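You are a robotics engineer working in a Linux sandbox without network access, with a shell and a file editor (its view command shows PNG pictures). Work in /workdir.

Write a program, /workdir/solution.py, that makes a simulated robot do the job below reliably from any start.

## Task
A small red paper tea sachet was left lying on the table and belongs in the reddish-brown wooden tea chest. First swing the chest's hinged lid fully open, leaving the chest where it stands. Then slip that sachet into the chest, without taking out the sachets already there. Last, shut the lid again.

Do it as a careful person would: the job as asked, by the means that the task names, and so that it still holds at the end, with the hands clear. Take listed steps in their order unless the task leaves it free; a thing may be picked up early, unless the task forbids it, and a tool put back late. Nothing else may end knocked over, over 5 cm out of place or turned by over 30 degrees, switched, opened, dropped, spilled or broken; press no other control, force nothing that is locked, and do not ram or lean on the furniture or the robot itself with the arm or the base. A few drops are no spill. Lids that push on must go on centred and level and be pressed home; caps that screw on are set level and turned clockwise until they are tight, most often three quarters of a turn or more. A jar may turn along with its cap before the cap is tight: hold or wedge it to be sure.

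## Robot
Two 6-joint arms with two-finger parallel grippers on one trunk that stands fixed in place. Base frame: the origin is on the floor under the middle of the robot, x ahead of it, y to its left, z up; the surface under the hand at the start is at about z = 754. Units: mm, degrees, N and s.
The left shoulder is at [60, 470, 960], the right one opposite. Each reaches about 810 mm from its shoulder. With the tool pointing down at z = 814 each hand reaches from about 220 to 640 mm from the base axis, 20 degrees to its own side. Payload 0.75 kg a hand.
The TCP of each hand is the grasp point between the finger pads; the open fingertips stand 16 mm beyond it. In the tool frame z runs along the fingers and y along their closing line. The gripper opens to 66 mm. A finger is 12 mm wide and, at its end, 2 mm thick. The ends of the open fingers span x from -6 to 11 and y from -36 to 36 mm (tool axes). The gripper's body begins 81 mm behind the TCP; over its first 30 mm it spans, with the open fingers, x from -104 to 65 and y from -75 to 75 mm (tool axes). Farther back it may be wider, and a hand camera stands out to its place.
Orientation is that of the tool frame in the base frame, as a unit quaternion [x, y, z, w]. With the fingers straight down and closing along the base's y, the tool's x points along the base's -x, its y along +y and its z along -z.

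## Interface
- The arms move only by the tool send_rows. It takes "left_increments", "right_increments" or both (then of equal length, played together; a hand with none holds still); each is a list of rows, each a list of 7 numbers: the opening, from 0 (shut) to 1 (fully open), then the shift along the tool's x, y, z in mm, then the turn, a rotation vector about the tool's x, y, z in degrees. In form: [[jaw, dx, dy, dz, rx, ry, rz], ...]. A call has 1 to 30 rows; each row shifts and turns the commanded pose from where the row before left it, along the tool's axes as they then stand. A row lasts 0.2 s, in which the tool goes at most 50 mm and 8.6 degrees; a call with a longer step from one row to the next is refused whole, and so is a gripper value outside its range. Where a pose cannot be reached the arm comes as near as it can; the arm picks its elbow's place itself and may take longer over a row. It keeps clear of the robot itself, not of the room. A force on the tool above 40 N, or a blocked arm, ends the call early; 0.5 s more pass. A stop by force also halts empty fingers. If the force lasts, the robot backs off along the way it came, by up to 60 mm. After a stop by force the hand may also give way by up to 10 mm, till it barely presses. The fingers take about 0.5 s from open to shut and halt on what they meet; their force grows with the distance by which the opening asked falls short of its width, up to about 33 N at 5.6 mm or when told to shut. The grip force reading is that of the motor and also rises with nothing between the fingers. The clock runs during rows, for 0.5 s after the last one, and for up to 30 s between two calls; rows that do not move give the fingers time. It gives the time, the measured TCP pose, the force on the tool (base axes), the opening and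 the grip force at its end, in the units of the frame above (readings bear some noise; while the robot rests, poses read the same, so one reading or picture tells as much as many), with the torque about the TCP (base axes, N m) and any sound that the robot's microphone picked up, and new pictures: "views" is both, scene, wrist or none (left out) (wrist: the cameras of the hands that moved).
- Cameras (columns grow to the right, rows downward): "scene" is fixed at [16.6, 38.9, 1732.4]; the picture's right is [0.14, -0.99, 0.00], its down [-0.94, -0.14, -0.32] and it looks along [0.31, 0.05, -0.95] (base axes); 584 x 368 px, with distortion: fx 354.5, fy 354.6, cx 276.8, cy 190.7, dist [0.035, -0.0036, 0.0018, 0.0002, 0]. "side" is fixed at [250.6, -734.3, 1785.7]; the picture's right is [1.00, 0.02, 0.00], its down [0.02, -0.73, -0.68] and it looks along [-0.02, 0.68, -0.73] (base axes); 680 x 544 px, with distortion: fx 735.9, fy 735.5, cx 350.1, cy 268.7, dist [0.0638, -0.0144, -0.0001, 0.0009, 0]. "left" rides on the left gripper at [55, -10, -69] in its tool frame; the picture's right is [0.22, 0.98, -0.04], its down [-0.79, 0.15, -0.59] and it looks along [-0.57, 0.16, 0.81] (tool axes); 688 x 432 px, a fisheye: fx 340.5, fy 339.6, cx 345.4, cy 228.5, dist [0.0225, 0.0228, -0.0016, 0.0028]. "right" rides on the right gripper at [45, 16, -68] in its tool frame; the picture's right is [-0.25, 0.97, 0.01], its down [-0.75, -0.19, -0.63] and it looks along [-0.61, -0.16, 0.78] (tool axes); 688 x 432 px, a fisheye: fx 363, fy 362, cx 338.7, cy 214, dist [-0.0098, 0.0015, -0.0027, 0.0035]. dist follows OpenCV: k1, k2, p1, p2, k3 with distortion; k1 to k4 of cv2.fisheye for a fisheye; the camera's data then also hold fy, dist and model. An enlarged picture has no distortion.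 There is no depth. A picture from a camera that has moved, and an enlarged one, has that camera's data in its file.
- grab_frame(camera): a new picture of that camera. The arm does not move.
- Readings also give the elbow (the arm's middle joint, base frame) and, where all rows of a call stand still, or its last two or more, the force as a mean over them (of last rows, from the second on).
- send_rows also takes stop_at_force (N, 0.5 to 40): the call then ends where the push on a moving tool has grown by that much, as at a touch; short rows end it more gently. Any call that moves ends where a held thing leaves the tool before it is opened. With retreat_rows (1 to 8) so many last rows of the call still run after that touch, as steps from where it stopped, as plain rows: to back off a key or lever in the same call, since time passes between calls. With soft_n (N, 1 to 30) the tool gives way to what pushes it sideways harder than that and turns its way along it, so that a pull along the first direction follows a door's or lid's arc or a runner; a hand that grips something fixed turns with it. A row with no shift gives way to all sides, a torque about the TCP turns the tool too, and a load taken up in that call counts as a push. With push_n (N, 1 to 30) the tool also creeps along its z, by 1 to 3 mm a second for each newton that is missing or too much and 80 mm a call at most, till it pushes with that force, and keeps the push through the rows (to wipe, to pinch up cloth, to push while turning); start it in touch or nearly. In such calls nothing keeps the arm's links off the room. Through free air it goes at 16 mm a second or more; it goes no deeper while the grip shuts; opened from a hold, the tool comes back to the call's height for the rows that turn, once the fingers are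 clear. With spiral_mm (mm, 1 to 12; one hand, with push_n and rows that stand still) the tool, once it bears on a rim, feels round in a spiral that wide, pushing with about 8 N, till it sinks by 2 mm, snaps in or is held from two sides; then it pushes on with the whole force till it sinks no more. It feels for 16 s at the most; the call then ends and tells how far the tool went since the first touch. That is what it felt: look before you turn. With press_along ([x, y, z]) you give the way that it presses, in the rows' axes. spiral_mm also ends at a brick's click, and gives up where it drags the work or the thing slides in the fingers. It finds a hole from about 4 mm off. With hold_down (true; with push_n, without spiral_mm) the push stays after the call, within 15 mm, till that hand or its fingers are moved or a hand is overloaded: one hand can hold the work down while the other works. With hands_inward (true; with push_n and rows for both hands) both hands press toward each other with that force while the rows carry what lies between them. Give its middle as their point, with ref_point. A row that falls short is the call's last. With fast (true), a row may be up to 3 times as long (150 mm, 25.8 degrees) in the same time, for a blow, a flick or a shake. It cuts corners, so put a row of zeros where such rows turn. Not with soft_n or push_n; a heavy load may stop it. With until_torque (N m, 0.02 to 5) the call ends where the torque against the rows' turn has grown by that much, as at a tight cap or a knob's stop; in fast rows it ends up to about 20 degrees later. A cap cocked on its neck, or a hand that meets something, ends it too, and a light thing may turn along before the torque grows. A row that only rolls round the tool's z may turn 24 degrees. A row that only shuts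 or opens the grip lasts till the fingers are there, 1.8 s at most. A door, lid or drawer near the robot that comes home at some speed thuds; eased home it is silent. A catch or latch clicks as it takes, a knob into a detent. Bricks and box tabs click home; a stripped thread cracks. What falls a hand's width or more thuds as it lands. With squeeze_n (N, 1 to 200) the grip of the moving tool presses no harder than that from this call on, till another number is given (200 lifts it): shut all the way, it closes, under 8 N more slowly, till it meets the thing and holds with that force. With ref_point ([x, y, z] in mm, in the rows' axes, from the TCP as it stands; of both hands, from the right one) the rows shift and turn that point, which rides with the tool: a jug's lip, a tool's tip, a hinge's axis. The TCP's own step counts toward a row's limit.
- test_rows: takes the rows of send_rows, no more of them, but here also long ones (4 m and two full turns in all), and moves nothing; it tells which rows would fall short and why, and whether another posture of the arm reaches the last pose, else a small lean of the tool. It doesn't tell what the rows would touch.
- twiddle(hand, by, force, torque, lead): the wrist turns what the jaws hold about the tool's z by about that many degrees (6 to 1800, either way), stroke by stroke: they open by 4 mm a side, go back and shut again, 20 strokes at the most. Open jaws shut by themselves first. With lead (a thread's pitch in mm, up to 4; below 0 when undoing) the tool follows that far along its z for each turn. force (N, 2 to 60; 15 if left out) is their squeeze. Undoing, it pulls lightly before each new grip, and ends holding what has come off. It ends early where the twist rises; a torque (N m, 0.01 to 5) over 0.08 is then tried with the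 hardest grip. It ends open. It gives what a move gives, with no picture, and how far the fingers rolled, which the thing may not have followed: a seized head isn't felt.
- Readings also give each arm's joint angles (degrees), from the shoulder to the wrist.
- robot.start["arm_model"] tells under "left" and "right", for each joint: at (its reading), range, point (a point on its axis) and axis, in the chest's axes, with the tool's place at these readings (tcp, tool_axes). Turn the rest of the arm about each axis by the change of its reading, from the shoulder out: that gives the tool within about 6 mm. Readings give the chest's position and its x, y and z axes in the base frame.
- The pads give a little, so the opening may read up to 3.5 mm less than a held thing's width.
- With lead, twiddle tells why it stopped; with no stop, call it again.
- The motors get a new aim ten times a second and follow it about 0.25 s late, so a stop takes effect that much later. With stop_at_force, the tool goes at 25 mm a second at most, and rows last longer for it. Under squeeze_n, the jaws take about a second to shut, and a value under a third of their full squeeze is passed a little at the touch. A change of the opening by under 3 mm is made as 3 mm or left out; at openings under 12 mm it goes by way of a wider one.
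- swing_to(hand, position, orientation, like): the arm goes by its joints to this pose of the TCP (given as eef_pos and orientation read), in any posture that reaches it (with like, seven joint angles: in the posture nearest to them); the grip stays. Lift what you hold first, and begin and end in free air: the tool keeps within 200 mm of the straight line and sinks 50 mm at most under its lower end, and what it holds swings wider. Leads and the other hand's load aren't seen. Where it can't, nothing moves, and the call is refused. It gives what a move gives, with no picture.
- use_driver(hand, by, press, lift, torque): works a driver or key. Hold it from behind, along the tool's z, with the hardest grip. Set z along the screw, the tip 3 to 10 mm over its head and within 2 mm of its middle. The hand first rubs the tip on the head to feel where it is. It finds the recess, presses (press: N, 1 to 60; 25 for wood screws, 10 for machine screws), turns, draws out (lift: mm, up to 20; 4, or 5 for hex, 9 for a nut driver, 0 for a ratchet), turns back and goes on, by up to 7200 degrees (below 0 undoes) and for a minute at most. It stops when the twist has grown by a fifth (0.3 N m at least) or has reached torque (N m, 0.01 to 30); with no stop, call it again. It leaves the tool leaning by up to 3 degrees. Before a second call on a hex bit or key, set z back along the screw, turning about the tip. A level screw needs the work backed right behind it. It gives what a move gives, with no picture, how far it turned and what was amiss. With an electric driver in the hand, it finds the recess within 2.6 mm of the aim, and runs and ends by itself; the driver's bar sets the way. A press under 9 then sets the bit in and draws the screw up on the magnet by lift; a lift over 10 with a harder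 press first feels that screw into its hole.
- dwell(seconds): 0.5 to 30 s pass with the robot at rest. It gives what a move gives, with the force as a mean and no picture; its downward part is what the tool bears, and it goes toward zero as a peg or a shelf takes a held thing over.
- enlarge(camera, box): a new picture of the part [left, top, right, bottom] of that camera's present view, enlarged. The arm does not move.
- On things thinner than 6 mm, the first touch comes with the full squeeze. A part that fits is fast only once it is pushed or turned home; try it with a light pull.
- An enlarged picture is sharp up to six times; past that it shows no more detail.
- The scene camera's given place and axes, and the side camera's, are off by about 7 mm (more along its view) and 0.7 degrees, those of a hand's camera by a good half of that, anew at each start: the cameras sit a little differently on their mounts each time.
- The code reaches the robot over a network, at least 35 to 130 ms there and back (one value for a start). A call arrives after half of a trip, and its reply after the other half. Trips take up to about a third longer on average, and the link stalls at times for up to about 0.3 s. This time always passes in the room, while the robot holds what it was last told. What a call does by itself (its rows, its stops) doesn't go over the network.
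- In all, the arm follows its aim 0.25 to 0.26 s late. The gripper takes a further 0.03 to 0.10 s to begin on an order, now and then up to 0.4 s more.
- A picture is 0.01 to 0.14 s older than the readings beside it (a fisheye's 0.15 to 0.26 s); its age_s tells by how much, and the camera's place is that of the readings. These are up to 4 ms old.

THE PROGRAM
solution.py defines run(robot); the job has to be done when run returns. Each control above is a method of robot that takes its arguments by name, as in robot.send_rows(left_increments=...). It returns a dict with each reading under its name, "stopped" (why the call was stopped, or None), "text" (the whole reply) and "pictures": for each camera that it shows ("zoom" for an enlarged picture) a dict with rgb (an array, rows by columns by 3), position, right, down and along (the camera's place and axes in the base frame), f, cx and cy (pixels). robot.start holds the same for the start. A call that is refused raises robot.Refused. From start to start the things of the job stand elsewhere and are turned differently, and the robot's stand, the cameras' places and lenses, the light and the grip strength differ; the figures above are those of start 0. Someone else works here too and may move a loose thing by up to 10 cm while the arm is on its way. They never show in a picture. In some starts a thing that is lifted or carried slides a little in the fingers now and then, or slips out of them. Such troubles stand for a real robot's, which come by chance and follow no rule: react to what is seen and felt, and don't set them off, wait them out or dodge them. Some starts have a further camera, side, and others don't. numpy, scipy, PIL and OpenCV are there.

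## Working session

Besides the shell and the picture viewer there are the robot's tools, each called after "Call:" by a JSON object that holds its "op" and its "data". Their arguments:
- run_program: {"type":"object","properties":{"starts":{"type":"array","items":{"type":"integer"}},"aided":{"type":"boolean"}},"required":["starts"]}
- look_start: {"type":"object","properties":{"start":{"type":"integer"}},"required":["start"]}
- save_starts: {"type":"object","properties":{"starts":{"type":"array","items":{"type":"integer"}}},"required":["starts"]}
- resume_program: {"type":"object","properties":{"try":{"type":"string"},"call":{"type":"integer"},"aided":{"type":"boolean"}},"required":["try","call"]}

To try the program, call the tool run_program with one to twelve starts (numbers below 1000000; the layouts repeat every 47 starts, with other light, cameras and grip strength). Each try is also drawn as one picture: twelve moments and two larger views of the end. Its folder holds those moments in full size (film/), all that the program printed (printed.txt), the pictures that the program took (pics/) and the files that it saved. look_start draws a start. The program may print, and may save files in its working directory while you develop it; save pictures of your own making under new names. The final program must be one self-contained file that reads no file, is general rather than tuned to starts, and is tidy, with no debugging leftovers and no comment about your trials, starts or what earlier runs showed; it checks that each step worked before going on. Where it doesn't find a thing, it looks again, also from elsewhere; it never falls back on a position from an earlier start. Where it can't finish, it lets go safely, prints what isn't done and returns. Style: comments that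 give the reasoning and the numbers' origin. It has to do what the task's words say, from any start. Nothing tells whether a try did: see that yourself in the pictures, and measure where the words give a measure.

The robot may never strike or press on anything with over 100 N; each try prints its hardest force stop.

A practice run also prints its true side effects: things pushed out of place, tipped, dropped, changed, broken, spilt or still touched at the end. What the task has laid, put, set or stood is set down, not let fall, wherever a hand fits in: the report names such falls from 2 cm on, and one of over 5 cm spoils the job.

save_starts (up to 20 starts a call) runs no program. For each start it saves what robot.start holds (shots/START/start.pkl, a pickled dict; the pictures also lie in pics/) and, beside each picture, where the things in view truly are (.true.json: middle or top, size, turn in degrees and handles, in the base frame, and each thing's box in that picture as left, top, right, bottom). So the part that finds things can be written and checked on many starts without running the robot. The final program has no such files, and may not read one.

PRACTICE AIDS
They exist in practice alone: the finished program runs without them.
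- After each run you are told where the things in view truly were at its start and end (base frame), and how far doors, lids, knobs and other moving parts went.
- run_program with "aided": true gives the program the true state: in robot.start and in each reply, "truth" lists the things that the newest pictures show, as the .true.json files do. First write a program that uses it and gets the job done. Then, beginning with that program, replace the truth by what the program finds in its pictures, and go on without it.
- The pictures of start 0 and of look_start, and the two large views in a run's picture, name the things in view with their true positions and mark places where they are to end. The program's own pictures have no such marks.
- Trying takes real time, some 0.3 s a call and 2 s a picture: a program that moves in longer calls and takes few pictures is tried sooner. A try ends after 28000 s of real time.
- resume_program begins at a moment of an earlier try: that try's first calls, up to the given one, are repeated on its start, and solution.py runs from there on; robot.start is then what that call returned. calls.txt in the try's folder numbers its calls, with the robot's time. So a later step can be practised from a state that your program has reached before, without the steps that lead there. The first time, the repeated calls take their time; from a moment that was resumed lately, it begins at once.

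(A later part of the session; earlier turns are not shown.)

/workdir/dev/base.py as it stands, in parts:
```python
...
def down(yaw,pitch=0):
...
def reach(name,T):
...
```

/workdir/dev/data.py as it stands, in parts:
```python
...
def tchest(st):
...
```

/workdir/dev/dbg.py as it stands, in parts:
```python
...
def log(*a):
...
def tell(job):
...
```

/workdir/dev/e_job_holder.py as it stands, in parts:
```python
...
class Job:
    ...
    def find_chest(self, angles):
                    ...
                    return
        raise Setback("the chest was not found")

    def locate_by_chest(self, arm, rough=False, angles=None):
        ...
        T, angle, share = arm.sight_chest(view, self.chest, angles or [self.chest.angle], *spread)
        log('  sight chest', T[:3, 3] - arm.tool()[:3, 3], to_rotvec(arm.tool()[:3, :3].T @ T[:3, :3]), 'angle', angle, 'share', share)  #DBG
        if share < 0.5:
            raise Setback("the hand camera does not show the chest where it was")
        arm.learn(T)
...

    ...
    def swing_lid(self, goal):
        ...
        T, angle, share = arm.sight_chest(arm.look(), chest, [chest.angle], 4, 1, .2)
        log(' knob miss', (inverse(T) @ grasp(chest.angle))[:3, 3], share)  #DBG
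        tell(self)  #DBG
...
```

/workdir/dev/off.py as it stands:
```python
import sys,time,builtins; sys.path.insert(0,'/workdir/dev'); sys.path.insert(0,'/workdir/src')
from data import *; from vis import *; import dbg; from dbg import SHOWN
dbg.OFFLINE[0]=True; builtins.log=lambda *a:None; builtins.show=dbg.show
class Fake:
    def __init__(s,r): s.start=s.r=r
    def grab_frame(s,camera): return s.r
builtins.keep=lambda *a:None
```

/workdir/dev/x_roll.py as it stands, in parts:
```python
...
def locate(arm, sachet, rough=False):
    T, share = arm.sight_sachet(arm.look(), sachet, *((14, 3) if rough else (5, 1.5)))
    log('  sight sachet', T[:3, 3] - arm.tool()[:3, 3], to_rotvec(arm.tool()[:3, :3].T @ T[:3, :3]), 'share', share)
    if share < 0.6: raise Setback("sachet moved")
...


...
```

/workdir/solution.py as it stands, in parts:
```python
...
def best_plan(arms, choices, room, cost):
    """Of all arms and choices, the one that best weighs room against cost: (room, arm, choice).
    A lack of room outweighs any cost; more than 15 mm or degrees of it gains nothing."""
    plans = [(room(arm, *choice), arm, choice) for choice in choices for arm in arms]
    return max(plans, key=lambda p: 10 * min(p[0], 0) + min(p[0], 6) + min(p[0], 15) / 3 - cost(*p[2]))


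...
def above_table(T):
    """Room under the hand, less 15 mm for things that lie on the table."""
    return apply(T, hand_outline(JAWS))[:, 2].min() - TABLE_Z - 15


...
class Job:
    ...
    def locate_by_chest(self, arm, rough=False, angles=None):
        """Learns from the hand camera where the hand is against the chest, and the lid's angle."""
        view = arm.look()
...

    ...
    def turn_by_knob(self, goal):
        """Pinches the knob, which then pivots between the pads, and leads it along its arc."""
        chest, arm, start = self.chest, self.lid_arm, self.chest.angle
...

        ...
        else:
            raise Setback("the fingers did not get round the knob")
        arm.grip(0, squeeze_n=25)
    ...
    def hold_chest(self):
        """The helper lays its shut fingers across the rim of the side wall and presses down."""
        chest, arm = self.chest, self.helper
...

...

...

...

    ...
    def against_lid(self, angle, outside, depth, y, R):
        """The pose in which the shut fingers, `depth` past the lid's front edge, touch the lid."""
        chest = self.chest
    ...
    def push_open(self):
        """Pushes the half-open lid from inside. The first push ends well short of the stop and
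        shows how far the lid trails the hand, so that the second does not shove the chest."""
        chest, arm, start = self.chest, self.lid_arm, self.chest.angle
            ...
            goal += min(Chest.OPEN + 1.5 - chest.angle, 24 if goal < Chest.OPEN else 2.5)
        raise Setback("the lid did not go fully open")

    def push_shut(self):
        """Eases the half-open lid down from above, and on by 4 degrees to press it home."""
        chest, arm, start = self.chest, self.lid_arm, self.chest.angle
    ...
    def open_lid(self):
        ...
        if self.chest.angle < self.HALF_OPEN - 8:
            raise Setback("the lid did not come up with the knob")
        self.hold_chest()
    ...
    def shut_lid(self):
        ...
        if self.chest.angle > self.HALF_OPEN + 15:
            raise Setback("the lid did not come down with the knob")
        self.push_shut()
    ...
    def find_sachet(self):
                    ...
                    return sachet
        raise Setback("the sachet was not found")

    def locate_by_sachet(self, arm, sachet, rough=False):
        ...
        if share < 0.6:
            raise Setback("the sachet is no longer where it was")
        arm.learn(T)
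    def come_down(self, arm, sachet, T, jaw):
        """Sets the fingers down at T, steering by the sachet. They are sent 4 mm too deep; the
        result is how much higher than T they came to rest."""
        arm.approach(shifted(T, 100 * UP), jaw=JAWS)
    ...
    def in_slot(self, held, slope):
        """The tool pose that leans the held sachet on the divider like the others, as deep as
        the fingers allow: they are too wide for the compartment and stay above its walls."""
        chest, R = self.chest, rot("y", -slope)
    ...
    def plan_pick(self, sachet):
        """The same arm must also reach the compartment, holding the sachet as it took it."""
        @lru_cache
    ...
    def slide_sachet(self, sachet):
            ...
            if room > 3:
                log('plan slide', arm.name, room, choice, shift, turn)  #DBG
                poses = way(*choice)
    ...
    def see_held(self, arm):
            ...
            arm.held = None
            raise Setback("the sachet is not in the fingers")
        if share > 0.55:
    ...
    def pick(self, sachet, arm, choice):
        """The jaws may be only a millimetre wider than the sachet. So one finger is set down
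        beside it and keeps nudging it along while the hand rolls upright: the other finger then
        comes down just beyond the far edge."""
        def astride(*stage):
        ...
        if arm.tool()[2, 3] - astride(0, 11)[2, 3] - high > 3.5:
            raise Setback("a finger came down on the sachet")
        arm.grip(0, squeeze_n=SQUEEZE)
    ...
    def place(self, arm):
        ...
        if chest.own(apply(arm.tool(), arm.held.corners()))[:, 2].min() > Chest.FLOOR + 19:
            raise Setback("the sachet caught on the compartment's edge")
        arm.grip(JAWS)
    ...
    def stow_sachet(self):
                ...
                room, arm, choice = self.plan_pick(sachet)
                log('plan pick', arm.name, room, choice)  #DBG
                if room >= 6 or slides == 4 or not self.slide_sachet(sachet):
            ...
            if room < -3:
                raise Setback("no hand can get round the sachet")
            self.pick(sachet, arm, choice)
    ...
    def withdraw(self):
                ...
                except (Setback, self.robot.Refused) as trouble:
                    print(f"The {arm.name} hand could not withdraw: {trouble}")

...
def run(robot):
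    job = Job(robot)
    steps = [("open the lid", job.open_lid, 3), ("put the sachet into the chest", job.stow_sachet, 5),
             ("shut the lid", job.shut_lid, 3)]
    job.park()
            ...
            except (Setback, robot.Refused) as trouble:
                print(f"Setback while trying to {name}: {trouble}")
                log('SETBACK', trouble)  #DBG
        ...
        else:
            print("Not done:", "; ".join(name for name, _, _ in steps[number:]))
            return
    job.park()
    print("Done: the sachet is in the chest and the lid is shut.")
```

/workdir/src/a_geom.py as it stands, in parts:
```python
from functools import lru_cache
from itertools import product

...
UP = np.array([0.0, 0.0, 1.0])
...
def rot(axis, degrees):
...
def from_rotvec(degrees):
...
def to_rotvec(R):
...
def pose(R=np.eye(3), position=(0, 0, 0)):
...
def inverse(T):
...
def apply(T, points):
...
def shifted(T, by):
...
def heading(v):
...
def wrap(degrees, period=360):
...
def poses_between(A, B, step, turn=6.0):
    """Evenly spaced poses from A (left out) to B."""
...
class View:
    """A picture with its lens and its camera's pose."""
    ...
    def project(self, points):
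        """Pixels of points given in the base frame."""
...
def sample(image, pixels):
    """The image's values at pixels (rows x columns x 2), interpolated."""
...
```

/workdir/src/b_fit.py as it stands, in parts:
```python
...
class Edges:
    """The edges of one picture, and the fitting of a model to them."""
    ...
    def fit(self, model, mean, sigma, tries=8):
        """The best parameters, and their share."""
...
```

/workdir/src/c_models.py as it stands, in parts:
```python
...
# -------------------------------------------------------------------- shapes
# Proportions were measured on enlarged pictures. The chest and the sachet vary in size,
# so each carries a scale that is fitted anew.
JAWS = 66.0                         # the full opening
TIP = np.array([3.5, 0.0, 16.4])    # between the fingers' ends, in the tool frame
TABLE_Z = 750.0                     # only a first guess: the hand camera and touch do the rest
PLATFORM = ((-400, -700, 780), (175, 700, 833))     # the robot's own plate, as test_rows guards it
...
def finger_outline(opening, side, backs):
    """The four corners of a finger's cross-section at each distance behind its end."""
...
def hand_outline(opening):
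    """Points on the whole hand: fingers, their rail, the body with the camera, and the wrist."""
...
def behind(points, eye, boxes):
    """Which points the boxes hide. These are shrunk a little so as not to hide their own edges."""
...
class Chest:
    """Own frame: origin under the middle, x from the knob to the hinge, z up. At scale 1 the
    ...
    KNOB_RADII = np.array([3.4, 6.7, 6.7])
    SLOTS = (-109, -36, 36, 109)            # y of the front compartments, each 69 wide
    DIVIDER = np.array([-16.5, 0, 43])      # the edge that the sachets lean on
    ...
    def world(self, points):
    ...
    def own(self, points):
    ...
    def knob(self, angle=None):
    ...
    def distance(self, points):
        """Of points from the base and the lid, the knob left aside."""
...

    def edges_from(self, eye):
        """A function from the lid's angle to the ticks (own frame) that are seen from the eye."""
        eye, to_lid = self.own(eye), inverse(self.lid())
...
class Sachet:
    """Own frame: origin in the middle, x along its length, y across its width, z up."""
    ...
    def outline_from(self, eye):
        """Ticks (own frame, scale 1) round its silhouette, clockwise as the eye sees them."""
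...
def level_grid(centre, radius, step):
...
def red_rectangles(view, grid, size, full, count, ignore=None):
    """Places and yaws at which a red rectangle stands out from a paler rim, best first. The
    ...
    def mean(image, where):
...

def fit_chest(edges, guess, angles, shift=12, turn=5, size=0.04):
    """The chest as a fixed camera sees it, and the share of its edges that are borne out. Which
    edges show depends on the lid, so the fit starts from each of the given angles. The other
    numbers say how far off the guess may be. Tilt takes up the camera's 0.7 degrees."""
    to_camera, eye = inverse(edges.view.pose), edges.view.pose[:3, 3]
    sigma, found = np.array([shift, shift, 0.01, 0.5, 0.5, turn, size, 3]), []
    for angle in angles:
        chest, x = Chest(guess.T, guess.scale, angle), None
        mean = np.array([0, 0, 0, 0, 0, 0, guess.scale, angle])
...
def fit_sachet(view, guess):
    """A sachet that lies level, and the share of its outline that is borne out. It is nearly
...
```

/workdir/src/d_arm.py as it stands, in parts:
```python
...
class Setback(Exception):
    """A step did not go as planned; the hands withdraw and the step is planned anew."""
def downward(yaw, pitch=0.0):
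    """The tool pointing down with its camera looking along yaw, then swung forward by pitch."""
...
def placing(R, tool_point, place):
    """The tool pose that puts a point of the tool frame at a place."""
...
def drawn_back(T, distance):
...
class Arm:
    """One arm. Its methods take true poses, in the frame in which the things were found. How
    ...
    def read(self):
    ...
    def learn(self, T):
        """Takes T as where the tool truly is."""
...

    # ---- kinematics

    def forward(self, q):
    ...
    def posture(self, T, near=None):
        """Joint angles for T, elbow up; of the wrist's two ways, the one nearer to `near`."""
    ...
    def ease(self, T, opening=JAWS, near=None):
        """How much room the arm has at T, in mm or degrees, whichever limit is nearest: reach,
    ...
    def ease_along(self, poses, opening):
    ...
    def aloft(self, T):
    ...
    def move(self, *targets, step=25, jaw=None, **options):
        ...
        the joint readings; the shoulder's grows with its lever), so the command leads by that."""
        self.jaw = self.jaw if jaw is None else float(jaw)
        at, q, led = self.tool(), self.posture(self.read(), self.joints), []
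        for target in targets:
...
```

View /tmp/m.png

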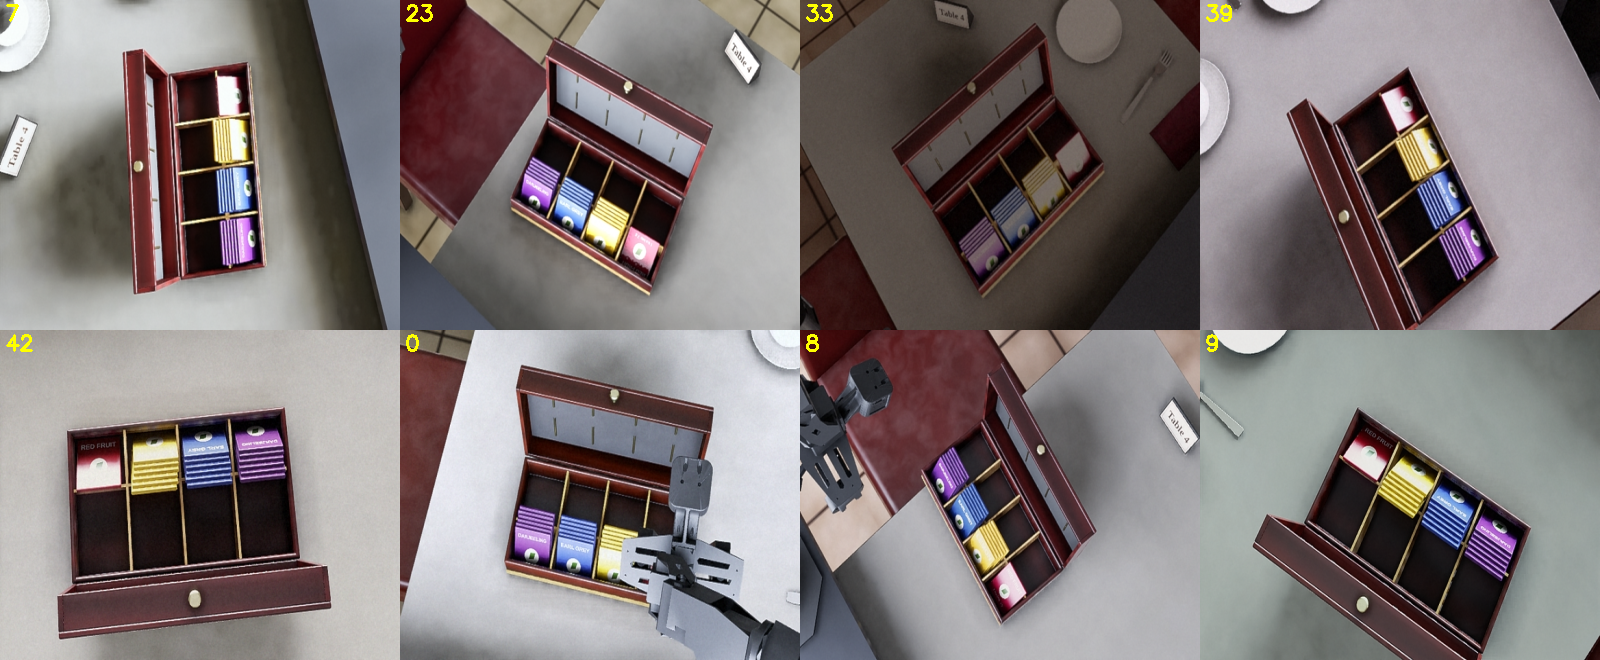

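```bash
cd /workdir && mkdir -p old && cp -r src old/src_ctx3 && python3 - <<'E'
import re
def sub(f,a,b):
    s=open(f).read(); assert s.count(a)==1,(f,a,s.count(a)); open(f,'w').write(s.replace(a,b))
sub('src/a_geom.py','from functools import lru_cache\n','from contextlib import suppress\nfrom functools import lru_cache\n')
sub('src/c_models.py','''    def edges_from(self, eye):
        """A function from''','''    def hides(self, grid, eye, margin):
        """Which points of a grid lie in or behind the open chest."""
        boxes = [((-77.5, -150, 0), (77.5, 150, 47)), ((77.5, -150, 0), (119, 150, 200))]
        return behind(self.own(grid.reshape(-1, 3)), self.own(eye),
                      np.add(boxes, [[-margin], [margin]])).reshape(grid.shape[:2])

    def edges_from(self, eye):
        """A function from''')
sub('src/c_models.py','''    SLOTS = (-109, -36, 36, 109)            # y of the front compartments, each 69 wide''','''    SLOTS = (-109, -36, 36, 109)            # y of the compartments, each 69 wide''')
sub('src/c_models.py','''def fit_chest(edges, guess, angles, shift=12, turn=5, size=0.04):
    """The chest as a fixed camera sees it, and the share of its edges that are borne out. Which
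    edges show depends on the lid, so the fit starts from each of the given angles. The other
    numbers say how far off the guess may be. Tilt takes up the camera's 0.7 degrees."""
    to_camera, eye = inverse(edges.view.pose), edges.view.pose[:3, 3]
    sigma, found = np.array([shift, shift, 0.01, 0.5, 0.5, turn, size, 3]), []
    for angle in angles:
''','''def fit_chest(view, guess):
    """The chest as seen from afar, and the share of its edges that are borne out. Which edges
    show depends on the lid, so the fit starts from several angles. A tilt takes up the error
    in the camera's axes: 0.7 degrees for a fixed one, 2 to 6 for a hand's."""
    edges, to_camera, eye = Edges(view), inverse(view.pose), view.pose[:3, 3]
    tilt, size, found = 3 if view.fisheye else 0.5, 0.04, []
    sigma = np.array([12, 12, 0.01, tilt, tilt, 5, size, 3])
    for angle in (0, 7, *range(14, 93, 13)):
''')
sub('src/d_arm.py','''        self.jaw = self.jaw if jaw is None else float(jaw)
        at, q''','''        self.jaw, self.parked = self.jaw if jaw is None else float(jaw), False
        at, q''')
sub('src/d_arm.py','''    # ---- kinematics
''','''    def holds(self):
        """Whether the sachet is still there. The pads give by up to 3.5 mm and its width is
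        known to a few more, but fingers that have lost it shut much further."""
        if self.held and not 2 * self.held.half[1] - 9 < self.opening:
            self.held = None
        return self.held is not None

    # ---- kinematics
''')
E
cat > src/e_job.py <<'E'
from d_arm import *  #SRC
# ------------------------------------------------------------- the workplace

# How far off a hand may be, in mm and degrees: after a long way, and just after a look.
ROUGHLY, CLOSELY = (14, 3), (5, 1.5)


class Workplace:
    """The arms, what is known of the chest, and the looking and planning that all steps share."""

    def __init__(self, robot):
        self.robot = robot
        self.arms = Arm(robot, "left"), Arm(robot, "right")
        self.chest = None
        self.overview = None    # the picture in which the chest was last found
        self.setbacks = 0       # in the present step
        self.random = np.random.default_rng(0)

    def best_plan(self, arms, choices, room, cost):
        """Of all arms and choices, the one that best weighs room against cost: (room, arm, choice).
        A lack of room outweighs any cost; more than 15 mm or degrees of it gains nothing. After
        a setback chance has a say, so that a plan that failed is not simply repeated."""
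        def worth(plan):
            return (10 * min(plan[0], 0) + min(plan[0], 6) + min(plan[0], 15) / 3
                    - cost(*plan[2]) + self.setbacks * self.random.random())

        return max(((room(arm, *choice), arm, choice) for choice in choices for arm in arms), key=worth)

    def best_way(self, arm, choices, way, cost, opening):
        """The choice for one arm, where `way` gives the poses that each choice has to reach."""
        plan = self.best_plan([arm], choices, lambda arm, *c: arm.ease_along(way(*c), opening), cost)
        'survey' in way.__qualname__ or log('plan', way.__qualname__.split('.')[1], arm.name, plan[0], plan[2])  #DBG
        return plan[2]

    def views(self):
        """Pictures to search in: the fixed cameras', then the hands' from high over the table."""
        for arm in self.arms:
            arm.park()
        for camera in ("scene", "side"):
            if camera in self.robot.start["pictures"]:
                yield camera, View(self.robot.grab_frame(camera=camera)["pictures"][camera])
        for y, arm in product((100, 250, 400), self.arms):
            arm.swing(pose(downward(-90 * arm.side), (330, y * arm.side, TABLE_Z + 300)))
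            view = arm.look()
            arm.park()
            yield arm.name, view

    def enlarged(self, camera, view, points):
        """The part of a fixed camera's view that holds the points. A hand's is close enough as it is."""
        if view.fisheye:
            return view
        pixels = np.clip(view.project(points), 0, view.size)
        middle, half = (pixels.max(0) + pixels.min(0)) / 2, np.maximum(np.ptp(pixels, axis=0) / 2 + 15, 50)
        box = np.r_[np.maximum(middle - half, 0), np.minimum(middle + half, view.size)]
        return View(self.robot.enlarge(camera=camera, box=box.astype(int).tolist())["pictures"]["zoom"])

    def find_chest(self):
        """Looks where it was last seen, else wherever something is like it."""
        known = [self.chest] if self.chest else []
        for camera, view in self.views():
            likely = red_rectangles(view, level_grid((500, 0, TABLE_Z + 60), 600, 5), (175, 315), 0.14, 3)
            for guess in known + [Chest(shifted(T, -60 * UP), 1.0, 0) for T in likely]:
                corners = guess.world(list(product((-90, 120), (-165, 165), (0, 200))))
                overview = self.enlarged(camera, view, corners)
                chest, share = fit_chest(overview, guess)
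                log('chest', camera, chest.T[:3, 3], chest.yaw, chest.scale, chest.angle, share); tell(self)  #DBG
                if share > 0.62:
                    if guess is self.chest:
                        # The hands' looks took a small shift of the chest for an error of their own.
                        for arm in self.arms:
                            arm.offset = arm.offset + np.clip(chest.T[:3, 3] - guess.T[:3, 3], -10, 10)
                    self.chest, self.overview = chest, overview
                    return
        raise Setback("the chest was not found")

    def locate(self, arm, doubt=CLOSELY, angles=None):
        """Learns from the hand camera where the hand is against the chest, and the lid's angle."""
        angles = [self.chest.angle] if angles is None else angles
        T, angle, share = arm.sight_chest(arm.look(), self.chest, angles, *doubt)
        log('  sight chest', T[:3, 3] - arm.tool()[:3, 3], to_rotvec(arm.tool()[:3, :3].T @ T[:3, :3]), 'angle', angle, 'share', share)  #DBG
        if share < 0.5 or not -5 < angle < Chest.OPEN + 8:
            raise Setback("the hand camera does not show the chest where it was")
        arm.learn(T)
        self.chest.angle = np.clip(angle, 0, Chest.OPEN)


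# ------------------------------------------------------------------- the lid

class Lid:
    """Opening and shutting. The left hand works the lid, the right one steadies the chest."""

    # The hinge is about as stiff as the chest's grip on the table. Past this angle the force on
    # the lid is mostly level and would slide the chest, so there the other hand holds it down.
    HALF_OPEN = 45

    def __init__(self, place):
        self.place = place
        self.arm, self.helper = place.arms
        self.surveyed = None    # the angle that the hand camera last measured

    def is_open(self):
        # The scene camera reads a raised lid to within 2 degrees.
        return self.place.chest.angle > Chest.OPEN - 4

    def is_shut(self):
        # From above, a lid that is ajar looks much like a shut one. The hand camera sees the gap.
        return self.place.chest.angle < 20 and self.surveyed < 1.5

    def survey(self, low, high):
        """Looks from where both base and lid are in view, which tells the angle to a degree. It is
        sought between low and high. An upright lid's lean shows only from above its top."""
        place, arm, chest = self.place, self.arm, self.place.chest

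        def way(back, turn, pitch):
            spot = (-back - 10, -1.5 * turn, 250) if high > 85 else (-back, -1.5 * turn, 170)
            return [placing(downward(chest.yaw + turn, pitch), TIP, chest.world(spot))]

        choice = place.best_way(arm, product((115, 140), range(-45, 46, 15), (20, 30)), way,
                                lambda back, turn, pitch: abs(turn) / 15 + pitch / 10 - back / 25, JAWS)
        arm.approach(*way(*choice), jaw=JAWS)
        low, high = np.clip((low, high), 0, Chest.OPEN)
        place.locate(arm, ROUGHLY, np.linspace(low, high, int(high - low) // 6 + 2))
        if self.surveyed is None:   # most of the offset is the fixed camera's, and so both arms'
            self.helper.offset = arm.offset
        self.surveyed = chest.angle
        log(' survey', chest.angle, arm.offset); tell(place)  #DBG

    def turn_by_knob(self, goal):
        """Pinches the knob, which then pivots between the pads, and leads it along its arc."""
        place, arm, chest = self.place, self.arm, self.place.chest
        start, lifting = chest.angle, goal > chest.angle

        def pinch(angle, roll, pitch):
            # The knob's middle stands 12 mm off the lid. It is taken as deep between the fingers
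            # as leaves their nearer corner 3 mm clear of the wood.
            (x, corner), slant = (1.3, 2.8) if lifting else (4, -4.4), np.radians(pitch + start)
            depth = min((9 - corner * np.cos(slant)) / np.sin(slant), 11.5)
            R = chest.T[:3, :3] @ rot("y", angle) @ rot("x", roll) @ downward(0, pitch + angle)
            return placing(R, (x, 0, TIP[2] - depth), chest.knob(angle))

        def way(*choice):
            return drawn_back(pinch(start, *choice), 55), pinch(start, *choice), pinch(goal, *choice)

        pitches = (30, 40, 20, 50) if lifting else (75, 65, 85, 55)
        choice = place.best_way(arm, product(range(-60, 61, 15), pitches), way,
                                lambda roll, pitch: abs(roll) / 15 + pitches.index(pitch) / 2, 45)
        arm.move(way(*choice)[0], jaw=45)
        place.locate(arm, (8, 2))       # from here the lid's ends are still in view
        trim = np.zeros(3)
        for attempt in range(3):
            # The joints stick on short moves, so each attempt takes a run-up.
            arm.move(drawn_back(pinch(chest.angle, *choice), 25))
            if not attempt:
                place.locate(arm)
            target = pinch(chest.angle, *choice)
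            arm.move(shifted(target, trim), step=10)
            trim += target[:3, 3] - arm.tool()[:3, 3]
            place.locate(arm)
            miss = (inverse(arm.tool()) @ pinch(chest.angle, *choice))[:3, 3]
            log(' knob miss', miss); tell(place)  #DBG
            if np.all(np.abs(miss) < (3.5, 5, 3.5)):    # the pads are 10 mm wide at their ends
                break
        else:
            raise Setback("the fingers did not get round the knob")
        arm.grip(0, squeeze_n=25)
        log(' gripped', arm.opening / chest.scale)  #DBG
        if arm.opening < 5:
            raise Setback("the fingers missed the knob")
        with suppress(Setback):     # should the knob slip out, the survey tells how far it got
            # The lead of 5 mm makes up for the arm's sag under the lid.
            arm.move(*[shifted(pinch(angle, *choice), 5 * lifting * UP)
                       for angle in np.linspace(chest.angle, goal, 10)])
        arm.grip(45)
        arm.move(drawn_back(arm.tool(), 30))
        self.survey(*sorted((start, goal)))

    def hold_chest(self):
        """The helper lays its shut fingers across the rim of the side wall and presses down."""
        place, arm, chest = self.place, self.helper, self.place.chest

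        def way(x, beyond, turn, pitch):
            # The soft arm presses with some 15 N when sent 7 mm too deep. That is surer than
            # push_n, whose force reading holds as much friction.
            T = placing(downward(chest.yaw - turn * arm.side, pitch), (8.4 + beyond / 5, 0, TIP[2] - beyond),
                        chest.world((x, 144 * arm.side, 45)))
            return shifted(drawn_back(T, 60), 50 * UP), shifted(T, 25 * UP), T, shifted(T, 7 * (T[:3, 0] - UP))

        def cost(x, beyond, turn, pitch):
            return -x / 8 - beyond + abs(turn - 70) / 15 + abs(pitch - 55) / 10

        def plan():
            choices = product((-45, -58, -68), (12, 6, 0), range(30, 101, 10), (45, 55, 60, 65))
            return way(*place.best_way(arm, choices, way, cost, 0))

        far = plan()[0]
        arm.approach(shifted(drawn_back(far, 70), 40 * UP), far, jaw=45)
        place.locate(arm, ROUGHLY)
        _, near, touching, pressing = plan()    # anew, now that the hand's error is known
        arm.move(near, strict=False)
        place.locate(arm)
        arm.grip(0, squeeze_n=20)
        arm.move(touching, pressing, step=8, strict=False)
        log(' held', arm.tool()[:3, 3] - pressing[:3, 3], arm.reply['right_wrist_force']); tell(place)  #DBG

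    def let_chest_go(self):
        """Lifts the fingers off the rim before drawing them back, lest they drag the chest."""
        arm = self.helper
        if not arm.parked:
            T = arm.tool()
            arm.move(shifted(T, 25 * (UP - T[:3, 0])), shifted(drawn_back(T, 130), 100 * UP), strict=False)
            arm.park()
            log(' let go'); tell(self.place)  #DBG

    @contextmanager
    def steadied(self):
        try:
            self.hold_chest()
            yield
        finally:
            self.let_chest_go()

    def touching(self, angle, outside, depth, y, R):
        """The pose in which the shut fingers, `depth` past the lid's front edge, touch the lid."""
        chest = self.place.chest
        fingers = np.concatenate([finger_outline(0, side, np.arange(80.0)) for side in (-1, 1)])
        on_lid = (fingers - TIP) @ R.T @ chest.T[:3, :3] @ rot("y", angle) / chest.scale
        along, across = on_lid[:, 0] + depth, on_lid[:, 2]
        if outside:
            z = 36 - across[along > 0].min()
        else:       # the rim of the lid's front wall or its ceiling, whichever comes first
            z = min(-across[abs(along - 3) < 3].max(initial=-99), 30 - across[along > 0].max())
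        return placing(R, TIP, chest.world(apply(chest.lid(angle), (depth - 155, y, z))))

    def push_open(self):
        """Pushes the half-open lid from inside. The first push ends well short of the stop and
        shows how far the lid trails the hand, so that the second does not shove the chest."""
        arm, chest = self.arm, self.place.chest
        start = chest.angle

        def touch(angle, y, turn, pitch):
            R = downward(chest.yaw + turn, np.interp(angle, (self.HALF_OPEN, Chest.OPEN), (55, pitch)))
            depth = np.interp(angle, (self.HALF_OPEN, 70), (30, 22))
            return self.touching(angle, False, depth, y * arm.side, R)

        def way(*choice):
            poses = [touch(angle, *choice) for angle in (start - 10, 70, 100)]
            return drawn_back(poses[0], 60), *poses

        # Pushing on the helper's half of the lid turns the chest less.
        choices = product(range(-40, 81, 30), range(-60, 61, 15), (25, 40, 55, 70))
        choice = self.place.best_way(arm, choices, way,
                                     lambda y, turn, pitch: y / 20 + abs(turn) / 30 + pitch / 20, 0)
        goal, errors = 78 if start < 70 else Chest.OPEN, (arm.offset, arm.twist)
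        for _ in range(4):
            before = chest.angle
            arm.offset, arm.twist = errors      # the pushes must be alike for the lag to carry over
            poses = [touch(angle, *choice) for angle in np.r_[np.arange(before - 10, goal, 4), goal]]
            arm.move(drawn_back(poses[0], 60), jaw=0)
            arm.move(*poses)
            arm.move(touch(goal - 15, *choice), drawn_back(touch(goal - 15, *choice), 40))
            log(' to', goal)  #DBG
            self.survey(before, goal)
            stuck = chest.angle < before + 1
            if chest.angle > Chest.OPEN - (5 if stuck else 1.5):
                return
            if stuck:
                break
            goal += min(Chest.OPEN + 1.5 - chest.angle, 24 if goal < Chest.OPEN else 2.5)
        raise Setback("the lid did not go fully open")

    def push_shut(self):
        """Eases the half-open lid down from above, and on by 4 degrees to press it home."""
        arm, chest = self.arm, self.place.chest
        start = chest.angle

        def touch(angle, y, turn, pitch):
            return self.touching(angle, True, 32, y, downward(chest.yaw + turn, pitch))

        def way(*choice):
            poses = [touch(angle, *choice) for angle in (start + 8, start / 2, -4)]
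            over = shifted(poses[0], 45 * UP)
            return shifted(over, -80 * chest.T[:3, 0]), over, *poses

        def cost(y, turn, pitch):       # beside the knob, and not slanting across it
            return 9 * (y * turn > 0) + abs(turn) / 30 + pitch / 10

        choice = self.place.best_way(arm, product((-30, 30), range(-60, 61, 15), (35, 45, 55, 65)), way, cost, 0)
        angles = np.r_[np.arange(start + 8, 8, -4), np.arange(6.5, -5, -1.5)]
        arm.move(*way(*choice)[:2], *[touch(angle, *choice) for angle in angles], jaw=0)
        arm.move(shifted(arm.tool(), 40 * UP))
        self.survey(0, start)

    def open(self):
        chest = self.place.chest
        self.survey(chest.angle - 18, chest.angle + 18)
        if chest.angle < self.HALF_OPEN - 8:
            self.turn_by_knob(self.HALF_OPEN + 2)
        if chest.angle < self.HALF_OPEN - 8:
            raise Setback("the lid did not come up with the knob")
        with self.steadied():
            self.push_open()

    def shut(self):
        chest = self.place.chest
        self.survey(chest.angle - 18, chest.angle + 18)
        if chest.angle > self.HALF_OPEN + 15:
            with self.steadied():
                self.turn_by_knob(self.HALF_OPEN)
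        if chest.angle > self.HALF_OPEN + 15:
            raise Setback("the lid did not come down with the knob")
        self.push_shut()


# ---------------------------------------------------------------- the sachet

def astride(sachet, flip, lean, side, roll, push, slide=0):
    """The open hand across the sachet's width with one fingertip on the table, `push` mm past
    that side's edge, and the other raised by the roll. It stands `slide` mm off the middle."""
    corner = 5 * np.sign(lean)      # of the fingertip, which is lowest when the hand leans
    T = placing(rot("x", -roll * side) @ downward(0, lean), TIP + (corner, side * JAWS / 2, 0),
                np.array([slide - corner, side * (sachet.half[1] - push), -sachet.half[2]]))
    return sachet.T @ pose(rot("z", flip)) @ T


def above_table(T):
    """Room under the hand, less 15 mm for things that lie on the table."""
    return apply(T, hand_outline(JAWS))[:, 2].min() - TABLE_Z - 15


def carrying(A, B, long_way):
    """Poses from A to B that turn about the upright and tilt only late. The long way round
    serves where the short one would run the wrist into its stop."""
    yaw = wrap(heading(B[:3, 1]) - heading(A[:3, 1]))
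    yaw -= 360 * np.sign(yaw) * long_way
    tilt = to_rotvec(rot("z", -yaw) @ B[:3, :3] @ A[:3, :3].T)
    return [pose(rot("z", yaw * k) @ from_rotvec(tilt * k * k) @ A[:3, :3], A[:3, 3] * (1 - k) + B[:3, 3] * k)
            for k in np.linspace(0.1, 1, 10)]


class Stowing:
    """Taking the sachet off the table and standing it in a free compartment."""

    SLOPES = (58, 51, 65, 44, 72)   # at which it may be stood, best first: the others lean at 58
    SQUEEZE = 8                     # N: ample for a few grams, and too little to crumple it

    def __init__(self, place):
        self.place = place
        self.before = None      # the compartments' colours as the lid was opened
        self.slot = None        # y of the compartment that is to take the sachet
        self.picked_at = None   # the tool's reading where the sachet was taken up

    def is_done(self):
        """Whether one of the eight compartments has changed colour against the others, by 0.5 in
        the logarithm. An empty one is nearly black, which also tells where there is room."""
        chest, view = self.place.chest, self.place.overview
        patches = [chest.world(level_grid((x, y, 33), 12, 2)) for x in (-33, 30) for y in Chest.SLOTS]
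        colours = np.log([sample(view.rgb, view.project(patch)).mean((0, 1)) + 10 for patch in patches])
        log(' slots', np.exp(colours.max(1)))  #DBG
        if self.picked_at is None:
            self.before, self.slot = colours, Chest.SLOTS[np.argmin(colours[:4].max(1))]
        change = colours - self.before
        log(' stowed', (10 * np.linalg.norm(change - np.median(change, 0), axis=1)).round())  #DBG
        return np.linalg.norm(change - np.median(change, 0), axis=1).max() > 0.5

    def find(self):
        """The sachet, and the points of the table at which the picture shows other things."""
        place, chest = self.place, self.place.chest
        grid = level_grid((450, 0, TABLE_Z + 2.5), 500, 3)
        for camera, view in place.views():
            eye = view.pose[:3, 3]
            for T in red_rectangles(view, grid, Sachet.SIZE[:2] * chest.scale, 0.8, 3, chest.hides(grid, eye, 3)):
                guess = Sachet(T, chest.scale)
                sachet, share = fit_sachet(place.enlarged(camera, view, guess.corners()), guess)
                log('sachet', camera, sachet.centre, sachet.yaw, 'w', sachet.scale * 60, chest.scale * 60, share)  #DBG
                if share > 0.78:
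                    edges = Edges(view)
                    steep = sample(np.hypot(edges.gx, edges.gy).max(2), view.project(grid)) > 4
                    return sachet, grid[steep & ~chest.hides(grid, eye, 15) & (grid[..., 0] > PLATFORM[1][0] + 35)
                                        & (np.linalg.norm(grid - sachet.centre, axis=2) > 60)]
        raise Setback("the sachet was not found")

    def room(self, arm, poses, opening):
        chest = self.place.chest
        return min(min(arm.ease(T, opening), chest.distance(apply(T, hand_outline(opening))).min()) for T in poses)

    def in_slot(self, held, slope):
        """The tool pose that leans the held sachet on the divider like the others, as deep as
        the fingers allow: they are too wide for the compartment and stay 5 mm above its walls."""
        chest, R = self.place.chest, rot("y", -slope)
        rise = Sachet.SIZE[0] / 2 - (Chest.DIVIDER[2] - Chest.FLOOR) / R[2, 0]
        middle = Chest.DIVIDER + (0, self.slot, 0) + R @ (rise, 0, 5)
        T = pose(chest.T[:3, :3] @ R, chest.world(middle)) @ inverse(held.T)
        lack = max(50 - chest.own(apply(T, TIP))[2], 2)
        return shifted(T, chest.T[:3, :3] @ R[:, 0] * lack * chest.scale / R[2, 0])

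    def plan_pick(self, sachet):
        """The same arm must also reach the compartment, holding the sachet as it took it."""
        @lru_cache
        def room_at_slot(arm, lean):
            held = Sachet(inverse(astride(sachet, 0, lean, 1, 0, -3, 12)) @ sachet.T, sachet.scale)
            return max(min(arm.ease(T), above_table(T)) for T in (self.in_slot(held, s) for s in self.SLOPES))

        def room(arm, *choice):
            poses = [astride(sachet, *choice, *stage) for stage in ((10, -6), (0, 11), (0, 11, 12))]
            return min(self.room(arm, poses + [shifted(poses[0], 100 * UP)], JAWS),
                       room_at_slot(arm, choice[1]) + 5)

        return self.place.best_plan(self.place.arms, product((0, 180), (-20, -10, 0, 10), (-1, 1)), room,
                                    lambda flip, lean, side: abs(lean) / 6)

    @staticmethod
    def come_down(arm, sachet, hover, T, jaw):
        """Sets the fingers down at T, steering by the sachet. They are sent 4 mm too deep; the
        result is how much higher than T they came to rest."""
        for stop, doubt in ((hover, ROUGHLY), (shifted(T, 22 * UP), CLOSELY)):
            arm.approach(stop, jaw=jaw)
            tool, share = arm.sight_sachet(arm.look(), sachet, *doubt)
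            log('  sight sachet', tool[:3, 3] - arm.tool()[:3, 3], to_rotvec(arm.tool()[:3, :3].T @ tool[:3, :3]), 'share', share)  #DBG
            if share < 0.6:
                raise Setback("the sachet is no longer where it was")
            arm.learn(tool)
        arm.move(shifted(T, -4 * UP), step=6)
        return arm.tool()[2, 3] - T[2, 3]

    def slide(self, sachet, clutter):
        """Where the open hand would not fit round the sachet, the fingertips press on top of it and
        slide it to the nearest place where it will: straight, or round the chest's corner."""
        chest, spread = self.place.chest, 24

        def cost(course):
            passed = np.linalg.norm(clutter[:, None] - sachet.centre - course[::4], axis=2).min(1) < 55
            return np.linalg.norm(np.diff(course, axis=0), axis=1).sum() + 3 * passed.sum()

        @lru_cache(None)
        def room_after(*shift):
            return self.plan_pick(Sachet(shifted(sachet.T, shift), sachet.scale))[0]

        clutter = clutter[np.linalg.norm(clutter - sachet.centre, axis=1) < 300]
        courses = [np.r_[np.linspace((0, 0, 0), bend, 8, endpoint=False), np.linspace(bend, (x, y, 0), 9)]
                   @ chest.T[:3, :3].T for x in range(-100, 161, 20) for y in range(-260, 261, 20)
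                   for bend in ((x / 2, y / 2, 0), (x, 0, 0), (0, y, 0), (x / 4, y, 0))]
        outline = apply(sachet.T, sachet.outline_from(sachet.centre + 500 * UP)[::6, 0] * sachet.scale)
        gap = min(chest.distance(outline).min() - 1, 5)
        for course in sorted(courses, key=cost):
            if ((sachet.centre + course[-1])[0] < PLATFORM[1][0] + 60
                    or chest.distance(outline + course[:, None]).min() < gap or room_after(*course[-1]) < 11):
                continue

            def way(yaw, pitch):
                T = placing(downward(yaw, pitch), TIP + (5 * np.sign(pitch), 0, 0), sachet.centre + sachet.half * UP)
                return [drawn_back(T, 100)] + [shifted(T, shift) for shift in course[::4]]

            room, arm, choice = self.place.best_plan(
                self.place.arms, product(range(-150, 181, 30), (0, 15, -15, -30)),
                lambda arm, *c: self.room(arm, way(*c), spread), lambda yaw, pitch: abs(pitch) / 10)
            if room > 3:
                log('plan slide', arm.name, room, choice, course[8], course[-1], cost(course))  #DBG
                hover, *poses = way(*choice)
                high = self.come_down(arm, sachet, hover, poses[0], spread)
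                log(' down', high); tell(self.place)  #DBG
                arm.move(*[shifted(T, (high - 3) * UP) for T in poses[1:]], step=8)
                arm.move(shifted(arm.tool(), 30 * UP))
                log(' slid'); tell(self.place)  #DBG
                return True
        return False

    @staticmethod
    def see_held(arm):
        """Checks that the sachet is in the fingers, and learns how it sits there now."""
        view, expected = arm.look(), Sachet(arm.tool() @ arm.held.T, arm.held.scale)
        if not arm.holds():
            raise Setback("the sachet is not in the fingers")
        T, share = arm.sight_sachet(view, expected, 5, 4)
        if share < 0.7:     # it may have slid or swung between the pads
            T, share = max((T, share), arm.sight_sachet(view, expected, 10, 12), key=lambda fit: fit[1])
        log(' HELD', (inverse(T) @ expected.T)[:3, 3], to_rotvec(T[:3, :3].T @ arm.tool()[:3, :3]), share, arm.opening); tell(arm)  #DBG
        if share > 0.55:
            arm.held = Sachet(inverse(T) @ expected.T, arm.held.scale)

    def pick(self, sachet, arm, choice):
        """The jaws may be only a millimetre wider than the sachet. So one finger is set down
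        beside it and keeps nudging it along while the hand rolls upright: the other finger then
        comes down just beyond the far edge."""
        def hand(*stage):
            return astride(sachet, *choice, *stage)

        high = self.come_down(arm, sachet, shifted(hand(10, -6), 100 * UP), hand(10, -6), JAWS)
        arm.move(*[shifted(hand(9 - k, 2 + k), high * UP) for k in np.linspace(0, 9, 8)], step=3)
        # Held off its middle, it later reaches down to the compartment's floor.
        arm.move(shifted(hand(0, 11, 14), (high - 1.5) * UP), step=4)
        log(' astride', high, arm.tool()[2, 3] - hand(0, 11)[2, 3] - high)  #DBG
        if arm.tool()[2, 3] - hand(0, 11)[2, 3] - high > 3.5:
            raise Setback("a finger came down on the sachet")
        arm.grip(0, squeeze_n=self.SQUEEZE)
        centred = hand(0, sachet.half[1] - JAWS / 2, 11)
        arm.held = Sachet(inverse(centred) @ sachet.T @ pose(rot("z", choice[0])), sachet.scale)
        self.picked_at = arm.read()
        arm.move(shifted(arm.tool(), 18 * UP), step=8)
        self.see_held(arm)

    def take_up(self):
        """Picks the sachet up, after sliding it clear if need be; gives the arm that has it."""
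        for slides_left in (3, 2, 1, 0):
            sachet, clutter = self.find()
            room, arm, choice = self.plan_pick(sachet)
            log('plan pick', arm.name, room, choice)  #DBG
            if room >= 6 or not slides_left or not self.slide(sachet, clutter):
                break
        if room < -3:
            raise Setback("no hand can get round the sachet")
        self.pick(sachet, arm, choice)
        return arm

    def put_in(self, arm):
        place, chest = self.place, self.place.chest

        def way(slope, long_way, turn):
            target = self.in_slot(arm.held, slope)
            # From here the camera sees the chest's base past the sachet; later only the lid.
            before = placing(downward(chest.yaw + turn, 25), TIP, chest.world((-115, self.slot - turn, 135)))
            raised = shifted(arm.tool(), (before[2, 3] - arm.tool()[2, 3]) * UP)
            return raised, *carrying(raised, before, long_way), shifted(target, 65 * UP), target

        def cost(slope, long_way, turn):
            return self.SLOPES.index(slope) / 2 + long_way + abs(turn) / 20

        slopes = [s for s in self.SLOPES if above_table(self.in_slot(arm.held, s)) > 0] or [min(self.SLOPES)]
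        choice = place.best_way(arm, product(slopes, (False, True), (0, -25, 25)), way, cost, JAWS)
        *there, above, _ = way(*choice)
        for poses, doubt in ((there, ROUGHLY), ([above], CLOSELY)):
            arm.move(*poses)
            self.see_held(arm)
            place.locate(arm, doubt)
        target = self.in_slot(arm.held, choice[0])
        arm.move(shifted(target, 45 * UP), target, step=8)
        log(' placed', arm.tool()[:3, 3] - target[:3, 3])  #DBG
        self.see_held(arm)
        log(' lowest', chest.own(apply(arm.tool(), arm.held.corners()))[:, 2].min())  #DBG
        # It is let go only once its lower edge is within 2 cm of the compartment's floor.
        if chest.own(apply(arm.tool(), arm.held.corners()))[:, 2].min() > Chest.FLOOR + 19:
            raise Setback("the sachet caught on the compartment's edge")
        arm.held = None
        arm.grip(JAWS)
        arm.move(drawn_back(arm.tool(), 25), step=8)
        arm.move(shifted(drawn_back(arm.tool(), 30), 60 * UP))

    def stow(self):
        self.put_in(next((arm for arm in self.place.arms if arm.holds()), None) or self.take_up())

    def put_back(self):
        """Lays a sachet that could not be stowed down where it was taken up."""
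        for arm in self.place.arms:
            if arm.holds():
                arm.learn(arm.read())
                arm.swing(arm.aloft(self.picked_at))
                arm.move(shifted(self.picked_at, 100 * UP), self.picked_at, step=15)
                arm.held = None
                arm.grip(JAWS)


# ------------------------------------------------------------------- the job

def withdraw(place):
    """Lets go of the knob and backs the hands out the way their fingers point. A hand that has
    the sachet only rises clear of the chest, so that the sachet stays low."""
    for arm in place.arms:
        try:
            if arm.holds():
                arm.move(shifted(arm.tool(), max(TABLE_Z + 140 - arm.tool()[2, 3], 0) * UP), strict=False)
            elif not arm.parked:
                if arm.jaw == 0 and arm.opening > 3:
                    arm.grip(min(arm.opening + 25, JAWS))
                arm.move(shifted(drawn_back(arm.tool(), 70), 15 * UP), strict=False)
                arm.park()
        except (Setback, place.robot.Refused) as trouble:
            print(f"The {arm.name} hand could not withdraw: {trouble}")


def achieve(place, name, act, is_done, tries=6):
    """Looks, acts and looks again, till the pictures show the step done or the tries are spent."""
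    for place.setbacks in range(tries + 1):
        try:
            if not any(arm.holds() for arm in place.arms):
                place.find_chest()
                if is_done():
                    return True
            if place.setbacks < tries:
                act()
        except (Setback, place.robot.Refused) as trouble:
            print(f"Setback while trying to {name}: {trouble}")
            log('SETBACK', trouble)  #DBG
            withdraw(place)
    return False


def run(robot):
    place = Workplace(robot)
    lid, stowing = Lid(place), Stowing(place)
    steps = [("open the lid", lid.open, lid.is_open),
             ("put the sachet into the chest", stowing.stow, stowing.is_done),
             ("shut the lid", lid.shut, lid.is_shut)]
    for number, step in enumerate(steps):
        if not achieve(place, *step):
            with suppress(Setback, robot.Refused):
                stowing.put_back()
            withdraw(place)
            print("Not done:", "; ".join(name for name, _, _ in steps[number:]))
            return
    print("Done: the sachet is in the chest and the lid is shut.")
E
sed -i 's/^from contextlib import suppress/from contextlib import contextmanager, suppress/' src/a_geom.py
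cat > dev/t_plan.py <<'E'
from off import *; import e_job; from e_job import *
o=[]; builtins.log=lambda *a: a[0].startswith(('plan','  ways')) and o.append(' '.join(str(np.round(x).astype(int).tolist()) if not isinstance(x,str) else x[:6] for x in a[1:]).replace(', ',',')); builtins.tell=lambda j:0
def mv(self,*T,**k):
    at=self.tool()
    for t in T:
        for P in poses_between(at,t,15):
            e=self.ease(P,0)
            if e<-3 and abs(self.posture(P)[4])>2: bad.append((self.name[0],sys._getframe(1).f_code.co_name,round(e)))
        at=t
    self.T=T[-1]; self.parked=False
def sw(self,T):
    e=self.ease(T,0)
    if e<-3: bad.append((self.name[0],'swing '+sys._getframe(2).f_code.co_name,round(e),tuple(self.posture(T).round().tolist())))
    self.T=T; self.parked=False
Arm.move=mv; Arm.swing=sw; Arm.grip=lambda *a,**k:None; Arm.tool=lambda s:s.T; Arm.look=lambda s:None
Arm.sight_sachet=lambda s,*a:(s.T,1); Arm.learn=lambda *a:None
def loc(self,arm,doubt=None,angles=None):
    if angles is not None: self.chest.angle=nxt.pop(0)
Workplace.locate=loc
if __name__=='__main__':
  for st in map(int,sys.argv[1:]) if sys.argv[1:] else range(47):
    p=Workplace(Fake(start(st))); p.chest,ts=tchest(st); p.chest.T[2,3]=750; o.clear(); t0=time.time(); bad=[]
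    L,S=Lid(p),Stowing(p); S.slot=-109; nxt=[p.chest.angle,45,75,92,92,45,0]
    park=lambda:[a.park() for a in p.arms]
    for a in p.arms: a.T=a.read()
    sa=Sachet(pose(rot('z',ts['yaw']+90),ts['centre'][:2]+[752.5]),p.chest.scale)
    park(); L.open(); park(); n=len(o)
    room,arm,ch=S.plan_pick(sa)
    if room<6: S.slide(sa,np.zeros((0,3))) or o.append('NOSLIDE')
    else: o.append(f'{arm.name} {room:.0f} {ch}'); S.pick(sa,arm,ch); S.put_in(arm)
    m=len(o); park(); L.shut(); park()
    w={}
    for b in bad: w[b[:2]]=min(w.get(b[:2],(0,)),b[2:])
    print(st,*o[n:m],sep='|',end=' '); print(w or '',round(time.time()-t0))
E
cd dev; python3 t_plan.py $(seq 0 23) > /tmp/a 2>&1 & python3 t_plan.py $(seq 24 46) > /tmp/b 2>&1; wait; cat /tmp/a /tmp/b
```

```text
0|right 19 [180,0] [10,0,0] [20,-1,0] 20  2
1|left 14 (0, 0, -1)|put_in left 27 [58,0,0]  2
2|left 24 [-150,0] [-10,-1,0] [-20,-3,0] 20  2
3|left 12 (180, -10, -1)|put_in left 3 [58,0,-25]  2
4|left 17 (0, 0, 1)|put_in left 18 [58,1,0]  2
5|right 28 (180, 0, -1)|put_in right 25 [58,0,0]  2
6|right 19 (180, 0, -1)|put_in right 13 [58,0,0]  2
7|left 19 [180,0] [30,98,0] [60,195,0] 204  3
8|left 25 (0, 0, -1)|put_in left 21 [51,0,0]  2
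9|right 16 [30,15] [-17,-15,0] [-34,-29,0] 45  3
10|right 29 (180, 0, -1)|put_in right 22 [58,0,0]  2
11|left 20 [180,0] [30,2,0] [60,5,0] 60  2
12|right 15 (0, 0, -1)|put_in right 13 [58,0,0]  2
13|right 20 (0, 0, 1)|put_in right 21 [58,0,0]  2
14|right 20 [-60,0] [-20,-3,0] [-40,-5,0] 40  2
15|right 17 (180, -20, 1)|put_in right 23 [58,0,0]  2
16|right 13 (0, 0, -1)|put_in right 8 [51,0,0]  2
17|left 16 (180, -10, -1)|put_in left 32 [58,0,0] {('r', 'park'): (-3,)} 2
18|right 11 (180, 0, -1)|put_in right 5 [58,0,0]  2
19|right 12 (0, 0, 1)|put_in right 6 [58,0,0]  2
20|left 21 (0, 0, -1)|put_in left 18 [58,0,0]  2
21|right 18 (0, 0, -1)|put_in right 14 [44,0,0] {('l', 'turn_by_knob'): (-14,)} 2
22|right 15 (180, 0, -1)|put_in right 10 [58,0,0]  2
23|left 19 [180,0] [20,4,0] [39,8,0] 40  2
24|left 15 (180, 0, 1)|put_in left 16 [58,0,0]  2
25|right 16 [-150,-15] [-18,8,0] [-36,17,0] 40  2
26|left 9 (0, 0, -1)|put_in left 5 [58,0,0]  2
27|right 27 (0, 0, -1)|put_in right 16 [58,0,0]  2
28|left 12 (0, -20, -1)|put_in left 33 [58,0,0]  2
29|left 20 [-150,0] [-9,-21,0] [-18,-41,0] 45  3
30|right 17 (0, 0, -1)|put_in right 22 [58,0,0]  2
31|right 21 [-60,0] [-10,-2,0] [-19,-5,0] 20  2
32|left 23 (0, 0, -1)|put_in left 28 [58,0,0]  2
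33|right 11 [-150,0] [0,-50,0] [0,-100,0] 100  3
34|left 23 (0, 0, -1)|put_in left 18 [58,0,0]  2
35|left 18 [-60,15] [-11,9,0] [-22,18,0] 28  2
36|left 27 (0, 0, -1)|put_in left 22 [58,0,0]  2
37|right 29 (0, 0, -1)|put_in right 21 [58,0,0]  2
38|right 25 (0, 0, -1)|put_in right 19 [58,0,0]  2
39|right 12 [-90,0] [-11,9,0] [-22,18,0] 28  2
40|right 12 (0, 0, -1)|put_in right 3 [58,0,0]  2
41|left 27 (0, 0, -1)|put_in left 28 [58,0,0]  2
42|left 15 [180,0] [30,-4,0] [60,-7,0] 60  2
43|right 16 (0, 0, 1)|put_in right 10 [58,0,0]  2
44|left 11 (180, 0, 1)|put_in left 3 [58,0,0]  2
45|left 14 (0, 0, -1)|put_in left 13 [58,1,0]  2
46|right 8 (0, 0, 1)|put_in right 21 [58,0,0]  2
```

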